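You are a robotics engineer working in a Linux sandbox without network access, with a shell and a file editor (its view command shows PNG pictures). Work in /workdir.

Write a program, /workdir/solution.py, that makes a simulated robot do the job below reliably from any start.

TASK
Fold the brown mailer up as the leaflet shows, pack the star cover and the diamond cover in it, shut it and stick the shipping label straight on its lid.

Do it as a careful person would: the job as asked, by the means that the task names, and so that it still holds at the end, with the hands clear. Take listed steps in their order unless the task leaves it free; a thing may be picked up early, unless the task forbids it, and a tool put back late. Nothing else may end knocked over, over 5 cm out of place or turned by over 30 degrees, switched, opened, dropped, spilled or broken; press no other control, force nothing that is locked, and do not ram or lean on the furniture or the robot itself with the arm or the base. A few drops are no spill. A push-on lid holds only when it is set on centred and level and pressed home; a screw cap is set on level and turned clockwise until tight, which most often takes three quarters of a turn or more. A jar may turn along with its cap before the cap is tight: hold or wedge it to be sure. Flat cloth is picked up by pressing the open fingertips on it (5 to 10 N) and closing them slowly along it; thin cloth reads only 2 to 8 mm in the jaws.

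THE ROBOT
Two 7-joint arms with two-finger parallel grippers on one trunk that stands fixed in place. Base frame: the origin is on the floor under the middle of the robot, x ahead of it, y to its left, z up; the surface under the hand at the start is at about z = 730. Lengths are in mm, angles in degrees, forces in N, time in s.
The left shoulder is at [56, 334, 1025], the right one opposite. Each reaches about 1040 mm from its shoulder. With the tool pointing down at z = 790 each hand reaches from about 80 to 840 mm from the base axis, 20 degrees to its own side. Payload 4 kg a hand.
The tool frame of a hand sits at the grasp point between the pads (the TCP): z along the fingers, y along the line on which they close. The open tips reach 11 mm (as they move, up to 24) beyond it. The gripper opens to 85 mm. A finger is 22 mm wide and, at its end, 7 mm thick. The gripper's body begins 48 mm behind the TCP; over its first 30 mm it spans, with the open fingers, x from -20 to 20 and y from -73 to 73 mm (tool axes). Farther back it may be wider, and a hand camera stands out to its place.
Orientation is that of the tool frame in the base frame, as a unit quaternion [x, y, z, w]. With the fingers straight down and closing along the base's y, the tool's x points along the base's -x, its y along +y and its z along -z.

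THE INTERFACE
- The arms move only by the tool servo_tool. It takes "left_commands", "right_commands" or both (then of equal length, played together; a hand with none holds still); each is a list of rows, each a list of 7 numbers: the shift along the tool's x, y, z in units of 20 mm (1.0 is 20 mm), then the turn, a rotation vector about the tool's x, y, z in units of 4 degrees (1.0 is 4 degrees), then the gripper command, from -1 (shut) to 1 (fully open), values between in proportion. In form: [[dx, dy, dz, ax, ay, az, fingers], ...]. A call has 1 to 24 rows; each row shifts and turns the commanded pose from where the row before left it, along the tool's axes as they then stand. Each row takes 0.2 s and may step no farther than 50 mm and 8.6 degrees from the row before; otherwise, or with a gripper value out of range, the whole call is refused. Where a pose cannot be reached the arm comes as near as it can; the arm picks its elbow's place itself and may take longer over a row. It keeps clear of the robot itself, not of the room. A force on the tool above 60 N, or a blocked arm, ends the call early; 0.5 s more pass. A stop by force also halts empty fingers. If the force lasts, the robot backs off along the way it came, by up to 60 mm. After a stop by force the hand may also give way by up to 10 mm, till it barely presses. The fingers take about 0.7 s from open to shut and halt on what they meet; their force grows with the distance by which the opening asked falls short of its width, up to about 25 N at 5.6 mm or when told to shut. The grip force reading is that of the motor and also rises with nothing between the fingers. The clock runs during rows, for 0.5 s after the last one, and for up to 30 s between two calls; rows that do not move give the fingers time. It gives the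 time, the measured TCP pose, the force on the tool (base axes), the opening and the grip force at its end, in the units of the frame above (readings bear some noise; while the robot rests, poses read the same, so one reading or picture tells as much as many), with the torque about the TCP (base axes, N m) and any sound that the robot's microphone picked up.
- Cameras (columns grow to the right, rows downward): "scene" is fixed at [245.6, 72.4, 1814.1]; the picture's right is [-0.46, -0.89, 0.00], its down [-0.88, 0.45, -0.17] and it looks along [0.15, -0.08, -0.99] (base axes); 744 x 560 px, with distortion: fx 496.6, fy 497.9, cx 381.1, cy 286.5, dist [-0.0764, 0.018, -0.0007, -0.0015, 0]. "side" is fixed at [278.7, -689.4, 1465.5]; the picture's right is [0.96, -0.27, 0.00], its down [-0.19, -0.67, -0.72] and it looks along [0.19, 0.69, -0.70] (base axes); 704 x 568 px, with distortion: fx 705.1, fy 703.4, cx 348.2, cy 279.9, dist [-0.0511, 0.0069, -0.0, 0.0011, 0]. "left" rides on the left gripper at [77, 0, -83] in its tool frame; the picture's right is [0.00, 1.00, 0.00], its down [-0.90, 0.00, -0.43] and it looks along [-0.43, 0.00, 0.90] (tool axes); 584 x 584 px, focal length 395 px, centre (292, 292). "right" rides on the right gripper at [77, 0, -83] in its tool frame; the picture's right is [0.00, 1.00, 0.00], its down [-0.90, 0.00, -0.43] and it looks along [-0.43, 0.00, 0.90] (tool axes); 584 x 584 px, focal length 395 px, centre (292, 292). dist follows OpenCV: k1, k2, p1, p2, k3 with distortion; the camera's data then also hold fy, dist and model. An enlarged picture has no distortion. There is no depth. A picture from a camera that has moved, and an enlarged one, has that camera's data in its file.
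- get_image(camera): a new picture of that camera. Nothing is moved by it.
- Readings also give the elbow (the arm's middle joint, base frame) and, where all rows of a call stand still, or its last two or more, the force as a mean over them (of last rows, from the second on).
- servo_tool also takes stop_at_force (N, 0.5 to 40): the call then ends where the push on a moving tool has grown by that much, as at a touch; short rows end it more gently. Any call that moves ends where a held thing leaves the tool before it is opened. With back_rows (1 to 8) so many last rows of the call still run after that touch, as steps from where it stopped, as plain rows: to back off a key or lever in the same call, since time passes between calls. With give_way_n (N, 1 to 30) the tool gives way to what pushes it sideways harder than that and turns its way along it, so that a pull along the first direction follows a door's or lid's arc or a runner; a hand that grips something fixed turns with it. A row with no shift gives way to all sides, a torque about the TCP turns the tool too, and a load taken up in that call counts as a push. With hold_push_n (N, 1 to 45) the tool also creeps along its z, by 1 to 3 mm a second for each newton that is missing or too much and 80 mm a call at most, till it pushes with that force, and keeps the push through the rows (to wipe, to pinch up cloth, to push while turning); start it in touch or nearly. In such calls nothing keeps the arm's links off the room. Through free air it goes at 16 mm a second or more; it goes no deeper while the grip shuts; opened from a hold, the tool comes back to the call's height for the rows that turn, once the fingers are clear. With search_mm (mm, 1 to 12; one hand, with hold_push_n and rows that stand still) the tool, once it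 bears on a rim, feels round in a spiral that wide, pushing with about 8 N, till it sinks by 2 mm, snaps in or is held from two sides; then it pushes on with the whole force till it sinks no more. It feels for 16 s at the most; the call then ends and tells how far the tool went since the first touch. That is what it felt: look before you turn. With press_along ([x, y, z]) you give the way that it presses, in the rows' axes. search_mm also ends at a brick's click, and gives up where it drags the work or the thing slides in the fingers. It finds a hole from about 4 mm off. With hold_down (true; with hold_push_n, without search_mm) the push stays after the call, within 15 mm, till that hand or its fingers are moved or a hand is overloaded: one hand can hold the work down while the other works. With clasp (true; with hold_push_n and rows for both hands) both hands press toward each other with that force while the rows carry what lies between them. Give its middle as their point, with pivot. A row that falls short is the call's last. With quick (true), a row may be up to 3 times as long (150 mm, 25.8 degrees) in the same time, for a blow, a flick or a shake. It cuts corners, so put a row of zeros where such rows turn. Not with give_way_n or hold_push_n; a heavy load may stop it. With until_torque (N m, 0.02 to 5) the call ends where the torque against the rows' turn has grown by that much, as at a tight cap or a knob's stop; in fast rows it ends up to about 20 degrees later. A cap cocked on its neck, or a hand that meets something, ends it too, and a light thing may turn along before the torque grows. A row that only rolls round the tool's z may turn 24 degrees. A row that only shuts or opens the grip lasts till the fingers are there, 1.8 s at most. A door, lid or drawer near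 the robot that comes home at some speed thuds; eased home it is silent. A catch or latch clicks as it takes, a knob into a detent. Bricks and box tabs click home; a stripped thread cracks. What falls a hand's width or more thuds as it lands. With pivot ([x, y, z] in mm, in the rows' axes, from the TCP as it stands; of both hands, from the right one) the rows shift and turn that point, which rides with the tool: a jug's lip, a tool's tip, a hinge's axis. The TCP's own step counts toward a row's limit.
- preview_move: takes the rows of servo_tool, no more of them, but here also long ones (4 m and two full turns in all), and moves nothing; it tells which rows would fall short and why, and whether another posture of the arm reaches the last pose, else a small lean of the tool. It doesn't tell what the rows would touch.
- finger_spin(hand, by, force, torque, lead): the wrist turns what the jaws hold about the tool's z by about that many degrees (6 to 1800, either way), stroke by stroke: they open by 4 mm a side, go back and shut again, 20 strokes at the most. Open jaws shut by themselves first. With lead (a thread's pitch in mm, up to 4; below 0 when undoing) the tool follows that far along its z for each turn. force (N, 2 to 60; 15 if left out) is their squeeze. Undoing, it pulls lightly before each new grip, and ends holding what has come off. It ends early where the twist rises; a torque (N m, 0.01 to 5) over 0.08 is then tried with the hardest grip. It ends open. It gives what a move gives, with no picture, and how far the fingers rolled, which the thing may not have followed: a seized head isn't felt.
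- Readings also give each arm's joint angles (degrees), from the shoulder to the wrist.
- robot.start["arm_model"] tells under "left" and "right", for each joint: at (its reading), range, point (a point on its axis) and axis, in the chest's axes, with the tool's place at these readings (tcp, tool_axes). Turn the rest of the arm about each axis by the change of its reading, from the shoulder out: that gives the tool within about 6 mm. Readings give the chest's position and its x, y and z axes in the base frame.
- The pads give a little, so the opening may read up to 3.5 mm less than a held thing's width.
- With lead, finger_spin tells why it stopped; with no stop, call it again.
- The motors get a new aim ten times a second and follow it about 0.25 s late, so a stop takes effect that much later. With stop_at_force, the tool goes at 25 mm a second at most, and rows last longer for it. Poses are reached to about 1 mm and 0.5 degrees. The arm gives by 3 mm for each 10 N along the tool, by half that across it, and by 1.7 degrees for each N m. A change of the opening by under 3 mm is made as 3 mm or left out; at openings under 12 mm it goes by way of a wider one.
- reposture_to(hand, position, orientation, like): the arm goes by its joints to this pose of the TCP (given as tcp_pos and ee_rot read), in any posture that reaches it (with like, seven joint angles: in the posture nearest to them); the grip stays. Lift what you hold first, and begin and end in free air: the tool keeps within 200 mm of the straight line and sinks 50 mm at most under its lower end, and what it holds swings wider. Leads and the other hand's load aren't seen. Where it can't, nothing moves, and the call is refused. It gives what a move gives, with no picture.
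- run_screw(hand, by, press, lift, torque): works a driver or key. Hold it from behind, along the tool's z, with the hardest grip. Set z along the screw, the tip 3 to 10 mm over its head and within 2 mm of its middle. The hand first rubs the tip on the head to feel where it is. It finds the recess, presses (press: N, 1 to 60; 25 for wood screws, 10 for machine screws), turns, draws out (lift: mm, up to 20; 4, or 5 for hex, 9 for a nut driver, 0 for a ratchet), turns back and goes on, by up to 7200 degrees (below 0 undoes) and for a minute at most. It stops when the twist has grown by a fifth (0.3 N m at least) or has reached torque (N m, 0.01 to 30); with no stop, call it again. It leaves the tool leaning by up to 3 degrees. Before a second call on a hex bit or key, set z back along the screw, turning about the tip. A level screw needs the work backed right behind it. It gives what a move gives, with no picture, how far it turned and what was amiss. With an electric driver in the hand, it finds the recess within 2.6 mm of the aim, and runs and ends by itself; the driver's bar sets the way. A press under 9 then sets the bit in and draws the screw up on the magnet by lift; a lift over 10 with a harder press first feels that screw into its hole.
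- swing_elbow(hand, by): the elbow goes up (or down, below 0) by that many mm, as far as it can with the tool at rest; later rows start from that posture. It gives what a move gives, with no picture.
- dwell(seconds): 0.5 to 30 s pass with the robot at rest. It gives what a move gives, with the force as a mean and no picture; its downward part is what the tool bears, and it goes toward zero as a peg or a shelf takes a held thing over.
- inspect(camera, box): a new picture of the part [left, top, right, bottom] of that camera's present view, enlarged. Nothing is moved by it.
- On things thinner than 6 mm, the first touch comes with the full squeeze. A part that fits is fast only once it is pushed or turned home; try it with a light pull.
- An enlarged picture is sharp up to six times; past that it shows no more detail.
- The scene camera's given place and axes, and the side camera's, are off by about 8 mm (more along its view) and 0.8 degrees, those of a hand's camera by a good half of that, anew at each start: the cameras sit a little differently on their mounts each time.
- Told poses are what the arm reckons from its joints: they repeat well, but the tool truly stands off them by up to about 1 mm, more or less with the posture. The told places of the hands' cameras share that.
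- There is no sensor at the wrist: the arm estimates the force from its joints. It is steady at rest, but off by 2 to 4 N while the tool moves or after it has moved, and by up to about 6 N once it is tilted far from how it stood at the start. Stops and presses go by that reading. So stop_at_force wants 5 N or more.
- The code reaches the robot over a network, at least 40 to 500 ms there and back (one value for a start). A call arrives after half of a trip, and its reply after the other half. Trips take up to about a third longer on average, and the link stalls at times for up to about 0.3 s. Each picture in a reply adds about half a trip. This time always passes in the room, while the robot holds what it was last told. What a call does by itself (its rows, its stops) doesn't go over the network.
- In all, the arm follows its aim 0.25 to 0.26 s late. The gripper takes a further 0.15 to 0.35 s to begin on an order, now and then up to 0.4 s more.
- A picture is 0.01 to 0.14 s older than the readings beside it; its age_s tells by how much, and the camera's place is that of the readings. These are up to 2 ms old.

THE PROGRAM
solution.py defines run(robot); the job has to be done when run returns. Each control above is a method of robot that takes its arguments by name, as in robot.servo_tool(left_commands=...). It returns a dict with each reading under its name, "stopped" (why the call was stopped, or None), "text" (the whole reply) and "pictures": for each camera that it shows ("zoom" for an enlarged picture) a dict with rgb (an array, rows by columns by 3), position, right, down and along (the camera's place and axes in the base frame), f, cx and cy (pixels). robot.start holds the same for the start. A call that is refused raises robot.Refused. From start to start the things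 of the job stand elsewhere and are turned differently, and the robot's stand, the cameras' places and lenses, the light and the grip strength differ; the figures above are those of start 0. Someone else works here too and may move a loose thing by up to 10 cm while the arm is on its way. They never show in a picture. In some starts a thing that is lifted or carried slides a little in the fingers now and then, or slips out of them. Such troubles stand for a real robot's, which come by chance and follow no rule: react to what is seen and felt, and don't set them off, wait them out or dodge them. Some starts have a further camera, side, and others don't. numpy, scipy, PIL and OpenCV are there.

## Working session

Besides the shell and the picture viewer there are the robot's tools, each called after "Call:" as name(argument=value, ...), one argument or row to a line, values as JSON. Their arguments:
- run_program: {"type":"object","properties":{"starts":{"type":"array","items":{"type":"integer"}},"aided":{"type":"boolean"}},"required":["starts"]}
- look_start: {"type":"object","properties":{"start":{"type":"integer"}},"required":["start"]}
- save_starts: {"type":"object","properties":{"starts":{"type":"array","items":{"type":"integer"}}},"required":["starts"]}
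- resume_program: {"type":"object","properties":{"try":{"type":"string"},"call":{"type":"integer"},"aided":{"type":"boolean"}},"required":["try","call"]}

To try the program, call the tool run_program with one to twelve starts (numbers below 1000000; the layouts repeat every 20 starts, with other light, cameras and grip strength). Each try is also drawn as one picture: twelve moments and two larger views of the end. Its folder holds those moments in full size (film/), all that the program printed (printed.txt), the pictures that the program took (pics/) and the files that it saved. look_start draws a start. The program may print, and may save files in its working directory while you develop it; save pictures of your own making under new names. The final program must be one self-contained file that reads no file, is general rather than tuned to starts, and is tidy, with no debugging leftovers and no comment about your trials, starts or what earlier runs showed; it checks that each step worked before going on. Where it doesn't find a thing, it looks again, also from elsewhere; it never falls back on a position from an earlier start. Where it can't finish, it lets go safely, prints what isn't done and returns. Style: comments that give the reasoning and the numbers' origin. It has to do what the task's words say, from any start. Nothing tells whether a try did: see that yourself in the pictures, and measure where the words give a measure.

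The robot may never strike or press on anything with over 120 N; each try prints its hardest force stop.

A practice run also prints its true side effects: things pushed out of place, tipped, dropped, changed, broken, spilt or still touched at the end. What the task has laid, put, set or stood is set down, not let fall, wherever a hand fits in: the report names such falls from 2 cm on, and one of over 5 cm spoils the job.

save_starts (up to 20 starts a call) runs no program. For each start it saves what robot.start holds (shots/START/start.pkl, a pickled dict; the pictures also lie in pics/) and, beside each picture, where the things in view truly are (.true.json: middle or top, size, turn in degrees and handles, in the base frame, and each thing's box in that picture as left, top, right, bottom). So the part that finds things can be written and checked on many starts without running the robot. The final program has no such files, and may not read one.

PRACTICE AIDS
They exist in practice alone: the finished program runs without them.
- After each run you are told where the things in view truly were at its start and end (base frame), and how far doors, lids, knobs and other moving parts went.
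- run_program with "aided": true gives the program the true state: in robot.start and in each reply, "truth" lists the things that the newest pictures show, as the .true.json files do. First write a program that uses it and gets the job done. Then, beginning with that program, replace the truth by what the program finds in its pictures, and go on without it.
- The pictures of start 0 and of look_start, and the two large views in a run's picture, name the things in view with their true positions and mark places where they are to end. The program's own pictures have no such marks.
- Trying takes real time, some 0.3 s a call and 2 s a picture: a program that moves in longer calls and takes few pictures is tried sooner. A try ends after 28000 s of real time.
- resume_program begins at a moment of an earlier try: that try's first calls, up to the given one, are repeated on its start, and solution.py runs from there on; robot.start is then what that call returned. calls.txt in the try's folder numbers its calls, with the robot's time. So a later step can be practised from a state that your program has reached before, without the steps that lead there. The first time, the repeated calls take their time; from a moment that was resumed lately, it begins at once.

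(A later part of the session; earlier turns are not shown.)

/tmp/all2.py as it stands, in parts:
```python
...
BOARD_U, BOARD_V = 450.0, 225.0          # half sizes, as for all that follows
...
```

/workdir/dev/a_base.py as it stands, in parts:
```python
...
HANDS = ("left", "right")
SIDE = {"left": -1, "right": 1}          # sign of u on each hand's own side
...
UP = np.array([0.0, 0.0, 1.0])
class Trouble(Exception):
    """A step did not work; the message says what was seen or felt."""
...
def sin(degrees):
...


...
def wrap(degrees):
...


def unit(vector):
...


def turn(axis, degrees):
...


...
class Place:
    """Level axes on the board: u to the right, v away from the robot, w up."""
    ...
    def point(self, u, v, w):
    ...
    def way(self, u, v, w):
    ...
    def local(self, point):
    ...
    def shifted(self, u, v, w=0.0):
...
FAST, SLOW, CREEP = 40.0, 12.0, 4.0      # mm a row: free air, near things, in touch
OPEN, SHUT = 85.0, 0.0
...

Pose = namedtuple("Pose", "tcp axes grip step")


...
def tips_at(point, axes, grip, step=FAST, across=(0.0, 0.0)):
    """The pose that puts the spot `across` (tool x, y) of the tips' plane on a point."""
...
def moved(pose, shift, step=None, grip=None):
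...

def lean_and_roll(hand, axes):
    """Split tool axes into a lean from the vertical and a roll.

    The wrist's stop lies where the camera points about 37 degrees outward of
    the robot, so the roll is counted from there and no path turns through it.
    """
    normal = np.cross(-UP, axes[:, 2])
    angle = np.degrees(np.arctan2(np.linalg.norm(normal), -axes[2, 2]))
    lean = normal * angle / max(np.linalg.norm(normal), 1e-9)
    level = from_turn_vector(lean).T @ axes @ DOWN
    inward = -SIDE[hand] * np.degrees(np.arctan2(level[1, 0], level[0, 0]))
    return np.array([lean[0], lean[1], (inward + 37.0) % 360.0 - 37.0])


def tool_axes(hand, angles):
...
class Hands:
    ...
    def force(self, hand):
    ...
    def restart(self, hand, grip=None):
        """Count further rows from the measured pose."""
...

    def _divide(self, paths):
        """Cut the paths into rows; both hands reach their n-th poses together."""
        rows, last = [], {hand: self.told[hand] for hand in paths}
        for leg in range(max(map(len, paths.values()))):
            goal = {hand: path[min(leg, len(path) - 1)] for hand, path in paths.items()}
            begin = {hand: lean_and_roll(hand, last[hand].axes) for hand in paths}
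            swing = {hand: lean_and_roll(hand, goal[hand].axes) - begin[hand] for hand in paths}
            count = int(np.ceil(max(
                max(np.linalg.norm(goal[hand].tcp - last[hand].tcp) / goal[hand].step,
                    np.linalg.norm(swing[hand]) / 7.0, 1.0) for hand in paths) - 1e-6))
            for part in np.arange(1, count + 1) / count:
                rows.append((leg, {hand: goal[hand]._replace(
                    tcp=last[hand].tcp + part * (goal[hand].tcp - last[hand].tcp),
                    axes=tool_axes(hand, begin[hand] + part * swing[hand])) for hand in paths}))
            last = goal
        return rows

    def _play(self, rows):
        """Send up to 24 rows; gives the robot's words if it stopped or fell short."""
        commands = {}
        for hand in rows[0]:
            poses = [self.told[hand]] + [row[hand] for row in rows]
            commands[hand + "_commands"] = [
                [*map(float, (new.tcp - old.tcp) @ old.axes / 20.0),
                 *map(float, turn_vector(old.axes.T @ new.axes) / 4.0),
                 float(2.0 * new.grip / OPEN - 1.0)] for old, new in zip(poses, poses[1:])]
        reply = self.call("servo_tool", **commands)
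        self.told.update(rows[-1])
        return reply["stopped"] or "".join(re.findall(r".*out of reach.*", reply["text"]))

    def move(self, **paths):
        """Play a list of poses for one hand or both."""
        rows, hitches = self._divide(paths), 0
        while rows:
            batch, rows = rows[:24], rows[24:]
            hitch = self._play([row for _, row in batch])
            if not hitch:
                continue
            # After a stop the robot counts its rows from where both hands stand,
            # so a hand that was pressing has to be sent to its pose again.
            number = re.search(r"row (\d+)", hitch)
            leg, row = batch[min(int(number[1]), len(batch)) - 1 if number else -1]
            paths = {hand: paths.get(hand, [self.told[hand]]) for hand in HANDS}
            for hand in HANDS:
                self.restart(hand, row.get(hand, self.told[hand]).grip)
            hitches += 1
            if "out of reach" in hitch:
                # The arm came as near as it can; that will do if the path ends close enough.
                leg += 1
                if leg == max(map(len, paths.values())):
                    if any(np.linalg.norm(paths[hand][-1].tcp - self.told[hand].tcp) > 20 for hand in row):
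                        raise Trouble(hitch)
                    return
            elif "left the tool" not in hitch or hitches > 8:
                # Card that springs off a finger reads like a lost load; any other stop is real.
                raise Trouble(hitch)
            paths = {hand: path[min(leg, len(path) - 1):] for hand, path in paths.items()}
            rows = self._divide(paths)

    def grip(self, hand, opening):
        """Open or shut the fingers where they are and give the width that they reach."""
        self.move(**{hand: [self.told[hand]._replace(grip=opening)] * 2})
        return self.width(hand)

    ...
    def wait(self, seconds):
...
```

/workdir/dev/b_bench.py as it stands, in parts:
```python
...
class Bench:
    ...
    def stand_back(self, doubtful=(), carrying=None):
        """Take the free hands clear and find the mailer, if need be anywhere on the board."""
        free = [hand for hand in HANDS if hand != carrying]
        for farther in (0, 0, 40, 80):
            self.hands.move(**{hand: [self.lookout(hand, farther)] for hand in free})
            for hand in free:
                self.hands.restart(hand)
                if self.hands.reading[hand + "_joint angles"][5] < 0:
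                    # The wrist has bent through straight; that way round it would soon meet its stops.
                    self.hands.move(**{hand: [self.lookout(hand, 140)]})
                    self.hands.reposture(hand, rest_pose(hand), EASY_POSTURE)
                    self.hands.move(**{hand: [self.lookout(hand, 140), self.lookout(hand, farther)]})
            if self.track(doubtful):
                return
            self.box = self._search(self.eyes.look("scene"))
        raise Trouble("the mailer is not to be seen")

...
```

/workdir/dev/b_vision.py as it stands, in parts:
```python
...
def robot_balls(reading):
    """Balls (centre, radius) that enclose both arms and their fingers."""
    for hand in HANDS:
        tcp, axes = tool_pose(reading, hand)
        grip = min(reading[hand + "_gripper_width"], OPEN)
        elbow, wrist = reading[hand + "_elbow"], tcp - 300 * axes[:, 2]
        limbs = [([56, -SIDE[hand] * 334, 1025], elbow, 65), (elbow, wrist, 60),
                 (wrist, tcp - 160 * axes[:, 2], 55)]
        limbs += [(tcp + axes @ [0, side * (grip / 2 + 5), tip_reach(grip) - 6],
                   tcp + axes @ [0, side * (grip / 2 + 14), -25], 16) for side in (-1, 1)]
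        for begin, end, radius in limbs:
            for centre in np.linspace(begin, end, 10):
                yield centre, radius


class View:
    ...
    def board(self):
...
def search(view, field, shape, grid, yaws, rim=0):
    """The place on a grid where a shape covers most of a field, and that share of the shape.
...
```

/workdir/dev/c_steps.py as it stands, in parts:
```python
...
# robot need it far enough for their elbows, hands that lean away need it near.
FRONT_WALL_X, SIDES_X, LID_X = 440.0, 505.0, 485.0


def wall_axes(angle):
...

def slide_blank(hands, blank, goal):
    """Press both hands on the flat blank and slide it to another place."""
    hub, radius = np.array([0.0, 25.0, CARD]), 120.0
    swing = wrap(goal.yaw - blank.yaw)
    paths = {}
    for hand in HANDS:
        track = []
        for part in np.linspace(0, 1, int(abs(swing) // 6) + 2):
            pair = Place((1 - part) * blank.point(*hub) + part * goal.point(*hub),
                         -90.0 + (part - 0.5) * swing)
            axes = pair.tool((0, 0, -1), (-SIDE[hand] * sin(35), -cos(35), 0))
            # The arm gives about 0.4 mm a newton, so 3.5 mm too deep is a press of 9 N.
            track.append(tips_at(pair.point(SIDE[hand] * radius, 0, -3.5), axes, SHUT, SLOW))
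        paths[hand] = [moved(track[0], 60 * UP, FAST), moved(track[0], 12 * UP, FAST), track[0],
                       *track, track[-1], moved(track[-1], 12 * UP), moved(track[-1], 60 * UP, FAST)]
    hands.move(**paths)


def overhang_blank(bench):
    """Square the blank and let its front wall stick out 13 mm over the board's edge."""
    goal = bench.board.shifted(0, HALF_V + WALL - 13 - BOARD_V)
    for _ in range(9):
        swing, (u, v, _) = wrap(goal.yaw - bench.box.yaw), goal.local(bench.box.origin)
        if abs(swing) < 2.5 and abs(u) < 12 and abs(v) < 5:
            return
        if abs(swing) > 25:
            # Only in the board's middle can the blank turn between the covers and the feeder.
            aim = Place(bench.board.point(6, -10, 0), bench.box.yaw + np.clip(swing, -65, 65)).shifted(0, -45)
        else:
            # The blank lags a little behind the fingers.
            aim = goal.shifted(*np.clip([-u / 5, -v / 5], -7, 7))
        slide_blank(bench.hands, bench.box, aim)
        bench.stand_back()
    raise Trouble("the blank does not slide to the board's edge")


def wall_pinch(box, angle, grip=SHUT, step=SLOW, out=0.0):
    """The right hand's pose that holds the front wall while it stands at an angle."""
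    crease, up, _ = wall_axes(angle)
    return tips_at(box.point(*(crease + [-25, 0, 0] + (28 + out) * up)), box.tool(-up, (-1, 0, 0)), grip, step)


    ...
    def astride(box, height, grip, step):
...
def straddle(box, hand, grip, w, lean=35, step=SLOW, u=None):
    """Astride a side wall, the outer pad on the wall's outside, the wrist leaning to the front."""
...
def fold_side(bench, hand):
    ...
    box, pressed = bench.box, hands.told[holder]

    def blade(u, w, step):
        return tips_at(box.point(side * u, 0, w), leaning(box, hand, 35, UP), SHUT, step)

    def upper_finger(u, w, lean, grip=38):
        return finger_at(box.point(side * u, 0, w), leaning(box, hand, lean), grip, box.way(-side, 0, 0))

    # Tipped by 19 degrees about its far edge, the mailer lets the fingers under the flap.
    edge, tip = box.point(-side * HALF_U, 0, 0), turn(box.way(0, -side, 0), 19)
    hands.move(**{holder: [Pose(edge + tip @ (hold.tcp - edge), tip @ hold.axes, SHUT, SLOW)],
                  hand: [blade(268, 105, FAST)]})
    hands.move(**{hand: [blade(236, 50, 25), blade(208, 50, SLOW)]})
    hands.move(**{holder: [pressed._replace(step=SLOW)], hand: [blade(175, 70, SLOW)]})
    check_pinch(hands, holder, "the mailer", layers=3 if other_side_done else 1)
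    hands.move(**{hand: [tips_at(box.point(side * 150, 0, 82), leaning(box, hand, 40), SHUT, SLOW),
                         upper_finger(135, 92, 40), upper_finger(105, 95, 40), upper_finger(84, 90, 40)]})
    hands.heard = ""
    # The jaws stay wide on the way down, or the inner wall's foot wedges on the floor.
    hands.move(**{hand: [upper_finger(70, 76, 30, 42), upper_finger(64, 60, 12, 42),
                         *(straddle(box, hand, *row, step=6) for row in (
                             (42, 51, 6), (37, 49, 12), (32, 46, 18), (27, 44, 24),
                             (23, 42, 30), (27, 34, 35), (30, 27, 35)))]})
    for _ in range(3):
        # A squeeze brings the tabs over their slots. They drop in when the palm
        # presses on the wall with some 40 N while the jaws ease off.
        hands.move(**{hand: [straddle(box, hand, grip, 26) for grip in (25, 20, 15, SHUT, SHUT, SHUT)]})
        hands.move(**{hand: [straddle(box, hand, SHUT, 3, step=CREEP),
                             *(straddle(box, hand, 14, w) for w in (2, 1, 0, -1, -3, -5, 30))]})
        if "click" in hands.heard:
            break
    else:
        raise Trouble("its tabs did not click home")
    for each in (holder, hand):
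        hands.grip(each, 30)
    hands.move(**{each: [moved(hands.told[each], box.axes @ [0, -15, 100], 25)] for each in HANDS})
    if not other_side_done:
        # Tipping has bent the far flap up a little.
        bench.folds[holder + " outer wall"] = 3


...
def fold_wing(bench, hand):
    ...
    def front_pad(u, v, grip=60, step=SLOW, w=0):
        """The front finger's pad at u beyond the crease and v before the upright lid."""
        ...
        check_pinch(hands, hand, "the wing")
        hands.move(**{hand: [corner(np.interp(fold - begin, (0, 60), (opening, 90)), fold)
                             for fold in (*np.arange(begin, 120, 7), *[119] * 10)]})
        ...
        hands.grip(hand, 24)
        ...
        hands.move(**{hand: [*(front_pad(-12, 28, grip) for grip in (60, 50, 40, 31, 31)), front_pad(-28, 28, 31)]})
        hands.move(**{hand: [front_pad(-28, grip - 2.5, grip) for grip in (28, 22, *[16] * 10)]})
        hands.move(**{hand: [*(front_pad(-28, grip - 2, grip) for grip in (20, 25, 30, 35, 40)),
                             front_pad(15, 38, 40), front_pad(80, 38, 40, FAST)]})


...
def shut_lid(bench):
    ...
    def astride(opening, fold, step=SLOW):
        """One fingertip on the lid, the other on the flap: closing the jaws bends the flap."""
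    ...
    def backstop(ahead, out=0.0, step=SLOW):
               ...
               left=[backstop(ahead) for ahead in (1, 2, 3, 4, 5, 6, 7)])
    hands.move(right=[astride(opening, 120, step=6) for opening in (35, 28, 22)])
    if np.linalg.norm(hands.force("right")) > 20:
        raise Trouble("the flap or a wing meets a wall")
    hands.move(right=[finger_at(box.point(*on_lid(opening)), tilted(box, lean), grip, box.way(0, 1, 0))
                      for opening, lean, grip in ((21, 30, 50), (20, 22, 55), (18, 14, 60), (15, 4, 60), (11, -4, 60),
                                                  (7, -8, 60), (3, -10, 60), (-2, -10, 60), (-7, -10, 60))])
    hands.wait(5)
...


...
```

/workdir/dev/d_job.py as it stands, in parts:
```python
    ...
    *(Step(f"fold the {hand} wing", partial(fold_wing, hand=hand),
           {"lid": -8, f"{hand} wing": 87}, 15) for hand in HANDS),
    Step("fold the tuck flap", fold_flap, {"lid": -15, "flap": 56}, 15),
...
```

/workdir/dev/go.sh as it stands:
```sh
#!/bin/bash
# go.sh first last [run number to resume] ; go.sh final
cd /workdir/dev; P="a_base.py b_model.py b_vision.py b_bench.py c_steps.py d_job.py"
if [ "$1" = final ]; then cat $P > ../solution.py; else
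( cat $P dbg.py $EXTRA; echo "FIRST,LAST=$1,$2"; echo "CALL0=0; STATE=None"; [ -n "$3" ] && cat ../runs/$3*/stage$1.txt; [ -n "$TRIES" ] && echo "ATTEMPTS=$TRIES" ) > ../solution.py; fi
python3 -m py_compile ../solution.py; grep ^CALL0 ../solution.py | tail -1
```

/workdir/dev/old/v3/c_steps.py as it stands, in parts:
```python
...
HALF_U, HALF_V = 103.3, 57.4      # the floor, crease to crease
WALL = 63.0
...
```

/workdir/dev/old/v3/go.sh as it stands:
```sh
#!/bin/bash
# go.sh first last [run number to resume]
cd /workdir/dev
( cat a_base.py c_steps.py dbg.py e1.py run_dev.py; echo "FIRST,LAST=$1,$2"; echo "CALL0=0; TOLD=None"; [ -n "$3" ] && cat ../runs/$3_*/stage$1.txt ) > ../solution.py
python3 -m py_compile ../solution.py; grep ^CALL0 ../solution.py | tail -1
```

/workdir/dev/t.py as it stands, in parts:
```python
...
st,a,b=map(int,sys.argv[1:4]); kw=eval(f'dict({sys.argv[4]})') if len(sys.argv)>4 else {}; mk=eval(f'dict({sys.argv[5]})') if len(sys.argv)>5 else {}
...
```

```bash
cd /workdir/dev; mkdir -p old/v4; cp *.py old/v4/; cat > ed.py <<'E'
import sys
def sub(f,a,b):
    s=open(f).read()
    assert s.count(a)==1,(f,s.count(a),a[:60])
    open(f,'w').write(s.replace(a,b))
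def between(f,a,z,b):
    s=open(f).read(); assert s.count(a)==1,(f,s.count(a),a[:60]); i=s.index(a); j=s.index(z,i+1)
    open(f,'w').write(s[:i]+b+s[j:])
E
python3 - <<'E'
from ed import *
sub('a_base.py','''Pose = namedtuple("Pose", "tcp axes grip step")
''','''SHOULDER = {hand: np.array([56.0, -side * 334.0, 1025.0]) for hand, side in SIDE.items()}
WRIST = 309.0                            # behind the TCP, by the arm model

Pose = namedtuple("Pose", "tcp axes grip step")
''')
sub('a_base.py','''def lean_and_roll(''','''def round_shoulder(hand, pose):
    """Fully bent, the elbow leaves the wrist 245 mm from the shoulder; paths have to go round that."""
    arm = pose.tcp - WRIST * pose.axes[:, 2] - SHOULDER[hand]
    return moved(pose, unit(arm) * max(0.0, 260.0 - np.linalg.norm(arm)))


def lean_and_roll(''')
between('a_base.py','    def _divide(','    def _play(','''    def _divide(self, paths):
        """Cut the paths into (legs done, row); both hands reach their n-th poses together."""
        rows, last = [], {hand: self.told[hand] for hand in paths}
        for leg in range(max(map(len, paths.values()))):
            goal = {hand: path[min(leg, len(path) - 1)] for hand, path in paths.items()}
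            begin = {hand: lean_and_roll(hand, last[hand].axes) for hand in paths}
            swing = {hand: lean_and_roll(hand, goal[hand].axes) - begin[hand] for hand in paths}
            count = int(np.ceil(max(
                max(np.linalg.norm(goal[hand].tcp - last[hand].tcp) / goal[hand].step,
                    np.linalg.norm(swing[hand]) / 7.0, 1.0) for hand in paths) - 1e-6))
            for part in np.arange(1, count) / count:
                rows.append((leg + part, {hand: round_shoulder(hand, goal[hand]._replace(
                    tcp=last[hand].tcp + part * (goal[hand].tcp - last[hand].tcp),
                    axes=tool_axes(hand, begin[hand] + part * swing[hand]))) for hand in paths}))
            rows.append((leg + 1, goal))
            last = goal
        return rows

''')
between('a_base.py','    def move(self','    def grip(','''    def move(self, **paths):
        """Play a list of poses for one hand or both."""
        rows, hitches = self._divide(paths), 0
        while rows:
            batch, rows = rows[:24], rows[24:]
            hitch = self._play([row for _, row in batch])
            if not hitch:
                continue
            # After a stop the robot counts its rows from where both hands stand,
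            # so a hand that was pressing has to be sent to its pose again.
            number = re.search(r"row (\\d+)", hitch)
            done, row = batch[min(int(number[1]), len(batch)) - 1 if number else -1]
            paths = {hand: paths.get(hand, [self.told[hand]]) for hand in HANDS}
            for hand in HANDS:
                self.restart(hand, row.get(hand, self.told[hand]).grip)
            hitches += 1
            # Card that springs off a finger reads like a lost load; any other stop is real.
            short = "out of reach" in hitch
            if hitches > 10 or not (short or "left the tool" in hitch):
                raise Trouble(hitch)
            if short and any(np.linalg.norm(row[hand].tcp - self.told[hand].tcp) > 20 for hand in row):
                raise Trouble(hitch)
            # An arm that came within 20 mm of a pose out of its reach goes on to the next.
            leg = int(done if short else np.ceil(done - 1))
            if leg == max(map(len, paths.values())):
                return
            paths = {hand: path[min(leg, len(path) - 1):] for hand, path in paths.items()}
            rows = self._divide(paths)

''')
sub('b_vision.py','''tcp - 300 * axes[:, 2]
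        limbs = [([56, -SIDE[hand] * 334, 1025], elbow, 65), (elbow, wrist, 60),
                 (wrist, tcp - 160 * axes[:, 2], 55)]''','''tcp - WRIST * axes[:, 2]
        limbs = [(SHOULDER[hand], elbow, 65), (elbow, wrist, 60), (wrist, tcp - 160 * axes[:, 2], 55)]''')
between('c_steps.py','def slide_blank(','def wall_pinch(','''def slide_blank(hands, blank, goal):
    """Slide the flat blank with a fingertip in each notch between a back ear and a wing."""
    swing = wrap(goal.yaw - blank.yaw)
    # Each hand takes the notch that lies on its own side halfway through the turn.
    facing = 1 if sin(blank.yaw + swing / 2) < 0 else -1
    paths = {}
    for hand in HANDS:
        track = []
        for part in np.linspace(0, 1, int(abs(swing) // 6) + 2):
            pair = Place((1 - part) * blank.point(0, HUB_V, 0) + part * goal.point(0, HUB_V, 0),
                         blank.yaw + part * swing)
            # Shut fingers have 2.5 mm of play all round here, and just touch the board.
            track.append(tips_at(pair.point(facing * SIDE[hand] * 135.7, 129.6 - HUB_V, 0),
                                 tool_axes(hand, (0, 0, 35)), SHUT, SLOW))
        paths[hand] = [moved(track[0], 110 * UP, FAST), moved(track[0], 12 * UP, FAST), track[0],
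                       *track, track[-1], moved(track[-1], 12 * UP), moved(track[-1], 110 * UP, FAST)]
    hands.move(**paths)


def overhang_blank(bench):
    """Square the blank and let its front wall stick out 13 mm over the board's edge."""
    goal = bench.board.shifted(0, HALF_V + WALL - 13 - BOARD_V)
    for _ in range(7):
        swing, (u, v, _) = wrap(goal.yaw - bench.box.yaw), goal.local(bench.box.origin)
        if abs(swing) < 2.5 and abs(u) < 12 and abs(v) < 5:
            return
        if abs(swing) > 25:
            # Only in the board's middle can the blank turn between the covers and the feeder.
            aim = Place(bench.board.point(6, -10, 0), bench.box.yaw + np.clip(swing, -50, 50)).shifted(0, -HUB_V)
        else:
            # The blank lags behind the fingers by their play.
            aim = goal.shifted(0, np.clip(-v, -3, 3))
        slide_blank(bench.hands, bench.box, aim)
        bench.box = aim
        bench.stand_back()
    raise Trouble("the blank does not slide to the board's edge")


''')
sub('c_steps.py','''440.0, 505.0, 485.0
''','''440.0, 505.0, 485.0
HUB_V = 45.0                             # middle of the smallest circle round the flat blank
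''')
between('c_steps.py','''                             (23, 42, 30), (27, 34, 35), (30, 27, 35)))]})''','''    for each in (holder, hand):''','''                             (23, 42, 30), (27, 34, 35), (30, 27, 35), (30, 17, 35)))]})
    for cant in (10, 13, 7):
        # A squeeze brings the tabs over their slots, but holds the wall too fast.
        # Canted jaws bear on its foot alone and ease off as they are righted,
        # while the palm presses on its top with 40 N.
        hands.move(**{hand: [*(straddle(box, hand, grip, 18) for grip in (25, 20, 15, SHUT, SHUT, SHUT)),
                             canted(17, cant, SHUT), canted(17, cant), canted(-5, cant),
                             *(canted(-6, angle) for angle in range(cant, 1, -1)), straddle(box, hand, 14, 18)]})
        if "click" in hands.heard:
            break
    else:
        hands.move(**{hand: [straddle(box, hand, 40, 30), straddle(box, hand, 70, 60, u=85),
                             straddle(box, hand, OPEN, 110, u=110)]})
        raise Trouble("its tabs did not click home")
''')
sub('c_steps.py','''    # Tipped by 19 degrees about its far edge, the mailer lets the fingers under the flap.
    edge, tip = box.point(-side * HALF_U, 0, 0), turn(box.way(0, -side, 0), 19)
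    hands.move(**{holder: [Pose(edge + tip @ (hold.tcp - edge), tip @ hold.axes, SHUT, SLOW)],
                  hand: [blade(268, 105, FAST)]})''','''    def canted(w, angle, grip=14):
        """The palm meets the wall's top at w = 13."""
        pose = straddle(box, hand, grip, 13, step=CREEP)
        return moved(turned(pose, box.point(side * 100, 0, 30), box.way(0, -side, 0), angle), (w - 13) * UP)

    # Tipped by 19 degrees about its far edge, the mailer lets the fingers under the flap.
    tipped = turned(hold._replace(step=SLOW), box.point(-side * HALF_U, 0, 0), box.way(0, -side, 0), 19)
    hands.move(**{holder: [tipped], hand: [blade(268, 105, FAST)]})''')
sub('a_base.py','''def round_shoulder(''','''def turned(pose, pivot, axis, degrees):
    matrix = turn(axis, degrees)
    return pose._replace(tcp=pivot + matrix @ (pose.tcp - pivot), axes=matrix @ pose.axes)


def round_shoulder(''')
sub('c_steps.py','''for grip in (28, 22, *[16] * 10)]})
        hands.move(**{hand: [*(front_pad(-28, grip - 2, grip) for grip in (20, 25, 30, 35, 40)),''','''for grip in (28, 22, 17, 13, 13)]})
        # It has to end a little past square, or its edge will catch on the side wall's top.
        hands.wait(4)
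        hands.move(**{hand: [*(front_pad(-28, grip - 2, grip) for grip in (16.5, 20, 25, 30, 35, 40)),''')
sub('d_job.py','f"{hand} wing": 87}','f"{hand} wing": 93}')
sub('c_steps.py','''    hands.move(right=[astride(opening, 120, step=6) for opening in (35, 28, 22)])
    if np.linalg.norm(hands.force("right")) > 20:
        raise Trouble("the flap or a wing meets a wall")
''','''    hands.move(right=[astride(opening, 120, step=6) for opening in (35, 28, 22)])
    # A lid that comes down freely pushes back with under 6 N.
    if np.linalg.norm(hands.force("right")) > 12:
        hands.move(right=[astride(42, 120), astride(48, 72)], left=[backstop(-10)])
        raise Trouble("the flap or a wing meets a wall")
''')
E
cat t.py mw.sh; TRIES=2 ./go.sh 0 14; (timeout 280 python3 t.py 5 0 2 >/dev/null 2>&1 & timeout 280 python3 t.py 2 0 6 > /dev/null 2>&1; wait); grep -E 'slide|PRINT|!|---' /tmp/mlog5.txt | cut -c1-200;  grep -E 'slide|PRINT|!|---' /tmp/mlog2.txt | cut -c1-200
```

```text
import sys,pickle,os
sys.path.insert(0,'/workdir/dev'); from mock import *
# usage: t.py start first last [sheet kwargs] [mock kwargs] ; log in /tmp/mlog{start}.txt
st,a,b=map(int,sys.argv[1:4]); kw=eval(f'dict({sys.argv[4]})') if len(sys.argv)>4 else {}; mk=eval(f'dict({sys.argv[5]})') if len(sys.argv)>5 else {}
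r=Mock(st,**mk)
G=dict(MOCK=True,LOGFILE=f'/tmp/mlog{st}.txt',FIRST=a,LAST=b,CALL0=0,STATE=None,SAVE=lambda i,t:pickle.dump((r.save(),t),open(f'/tmp/m{st}_{i}.pkl','wb')))
src=''.join(open('/workdir/dev/'+f).read() for f in'a_base.py b_model.py b_vision.py b_bench.py c_steps.py d_job.py dbg.py'.split()); open(f'/tmp/all{st}.py','w').write(src)
exec(compile(src,f'/tmp/all{st}.py','exec'),G); G['ATTEMPTS']=int(os.environ.get('TRIES',2))
if a>0: z,t=pickle.load(open(f'/tmp/m{st}_{a}.pkl','rb')); r.load(z); exec(t,G)
G['run'](r)
if kw:
    sel=kw.pop('sel',None); r.sheet([f for f in r.frames if int(f[2].split()[0]) in sel] if sel else None,**kw)
#!/bin/bash
# warnings of mock logs
for s in "$@"; do echo "## $s"; awk '/^\[/{t=$1" "$3} /reposture/&&$2>2{print} /PRINT/{print substr($0,1,130)} /WARN/&&!/L.cam., .R.coupler/{print t,substr($0,12,150)} /touch.*(cover|feeder|leaflet|board|table|plate|mast|\/[LR]\.)/{if(t!~/pack_cover|approach/){o="";for(i=2;i<=NF;i++)if($i~/cover|feeder|leaflet|board|table|plate|mast|star|diamond|\/[LR]\./)o=o" "$i;print t,o}}' /tmp/mlog$s.txt; done
CALL0=0; STATE=None
--- step 1 ends at call 21, real 6s q -45,75,-76,96,16,43,78 -61,74,-68,78,8,72,99
[23 30s] slide_blank:16 l:d0,0,0 F0,0,0 w0.0 r:d0,0,0 F0,0,0 w0.0 M=(534,-94,740)-169 
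[29 42s] slide_blank:16 l:d0,0,0 F0,0,0 w0.0 r:d0,0,0 F0,0,0 w0.0 M=(491,-108,740)-124 
[35 52s] slide_blank:16 l:d0,0,0 F0,0,0 w0.0 r:d0,0,0 F0,0,0 w0.0 M=(474,-138,740)-94 
[41 62s] slide_blank:16 l:d0,0,0 F0,0,0 w0.0 r:d0,0,0 F0,0,0 w0.0 M=(420,-145,740)-90 
--- step 2 ends at call 71, real 36s q -25,123,-148,106,87,97,24 -66,72,-67,86,6,69,102
PRINT The mailer is folded, packed, shut and labelled.
--- step 1 ends at call 21, real 6s q -77,64,-70,124,4,43,101 -75,64,-72,126,4,40,98
[23 26s] slide_blank:16 l:d0,0,0 F0,0,0 w0.0 r:d0,0,0 F0,0,0 w0.0 M=(318,11,740)-90 
--- step 2 ends at call 53, real 27s q -71,63,-66,115,-1,49,105 -67,71,-76,120,14,38,85
--- step 3 ends at call 81, real 36s q -59,67,-65,96,0,55,100 -57,73,-74,100,13,49,86
--- step 4 ends at call 97, real 43s q -58,66,-63,96,-2,55,103 -58,74,-76,100,15,50,84
  ! 110 heard: click, click
--- step 5 ends at call 118, real 51s q -58,66,-63,95,-2,56,102 -58,79,-82,99,24,52,76
  ! 131 heard: click, click
--- step 6 ends at call 139, real 58s q -62,75,-76,95,15,57,88 -58,75,-77,99,16,50,82
PRINT The mailer is folded, packed, shut and labelled.
```

```bash
cd /workdir/dev; python3 - <<'E'
from ed import *
sub('b_bench.py','''                if self.hands.reading[hand + "_joint angles"][5] < 0:
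                    # The wrist has bent through straight; that way round it would soon meet its stops.
''','''                joints = self.hands.reading[hand + "_joint angles"]
                if joints[1] > 105 or joints[5] < 0:
                    # The elbow has sunk or the wrist has bent through straight: a stop would soon be met.
''')
E
TRIES=2 ./go.sh 0 14
```

```text
CALL0=0; STATE=None
```

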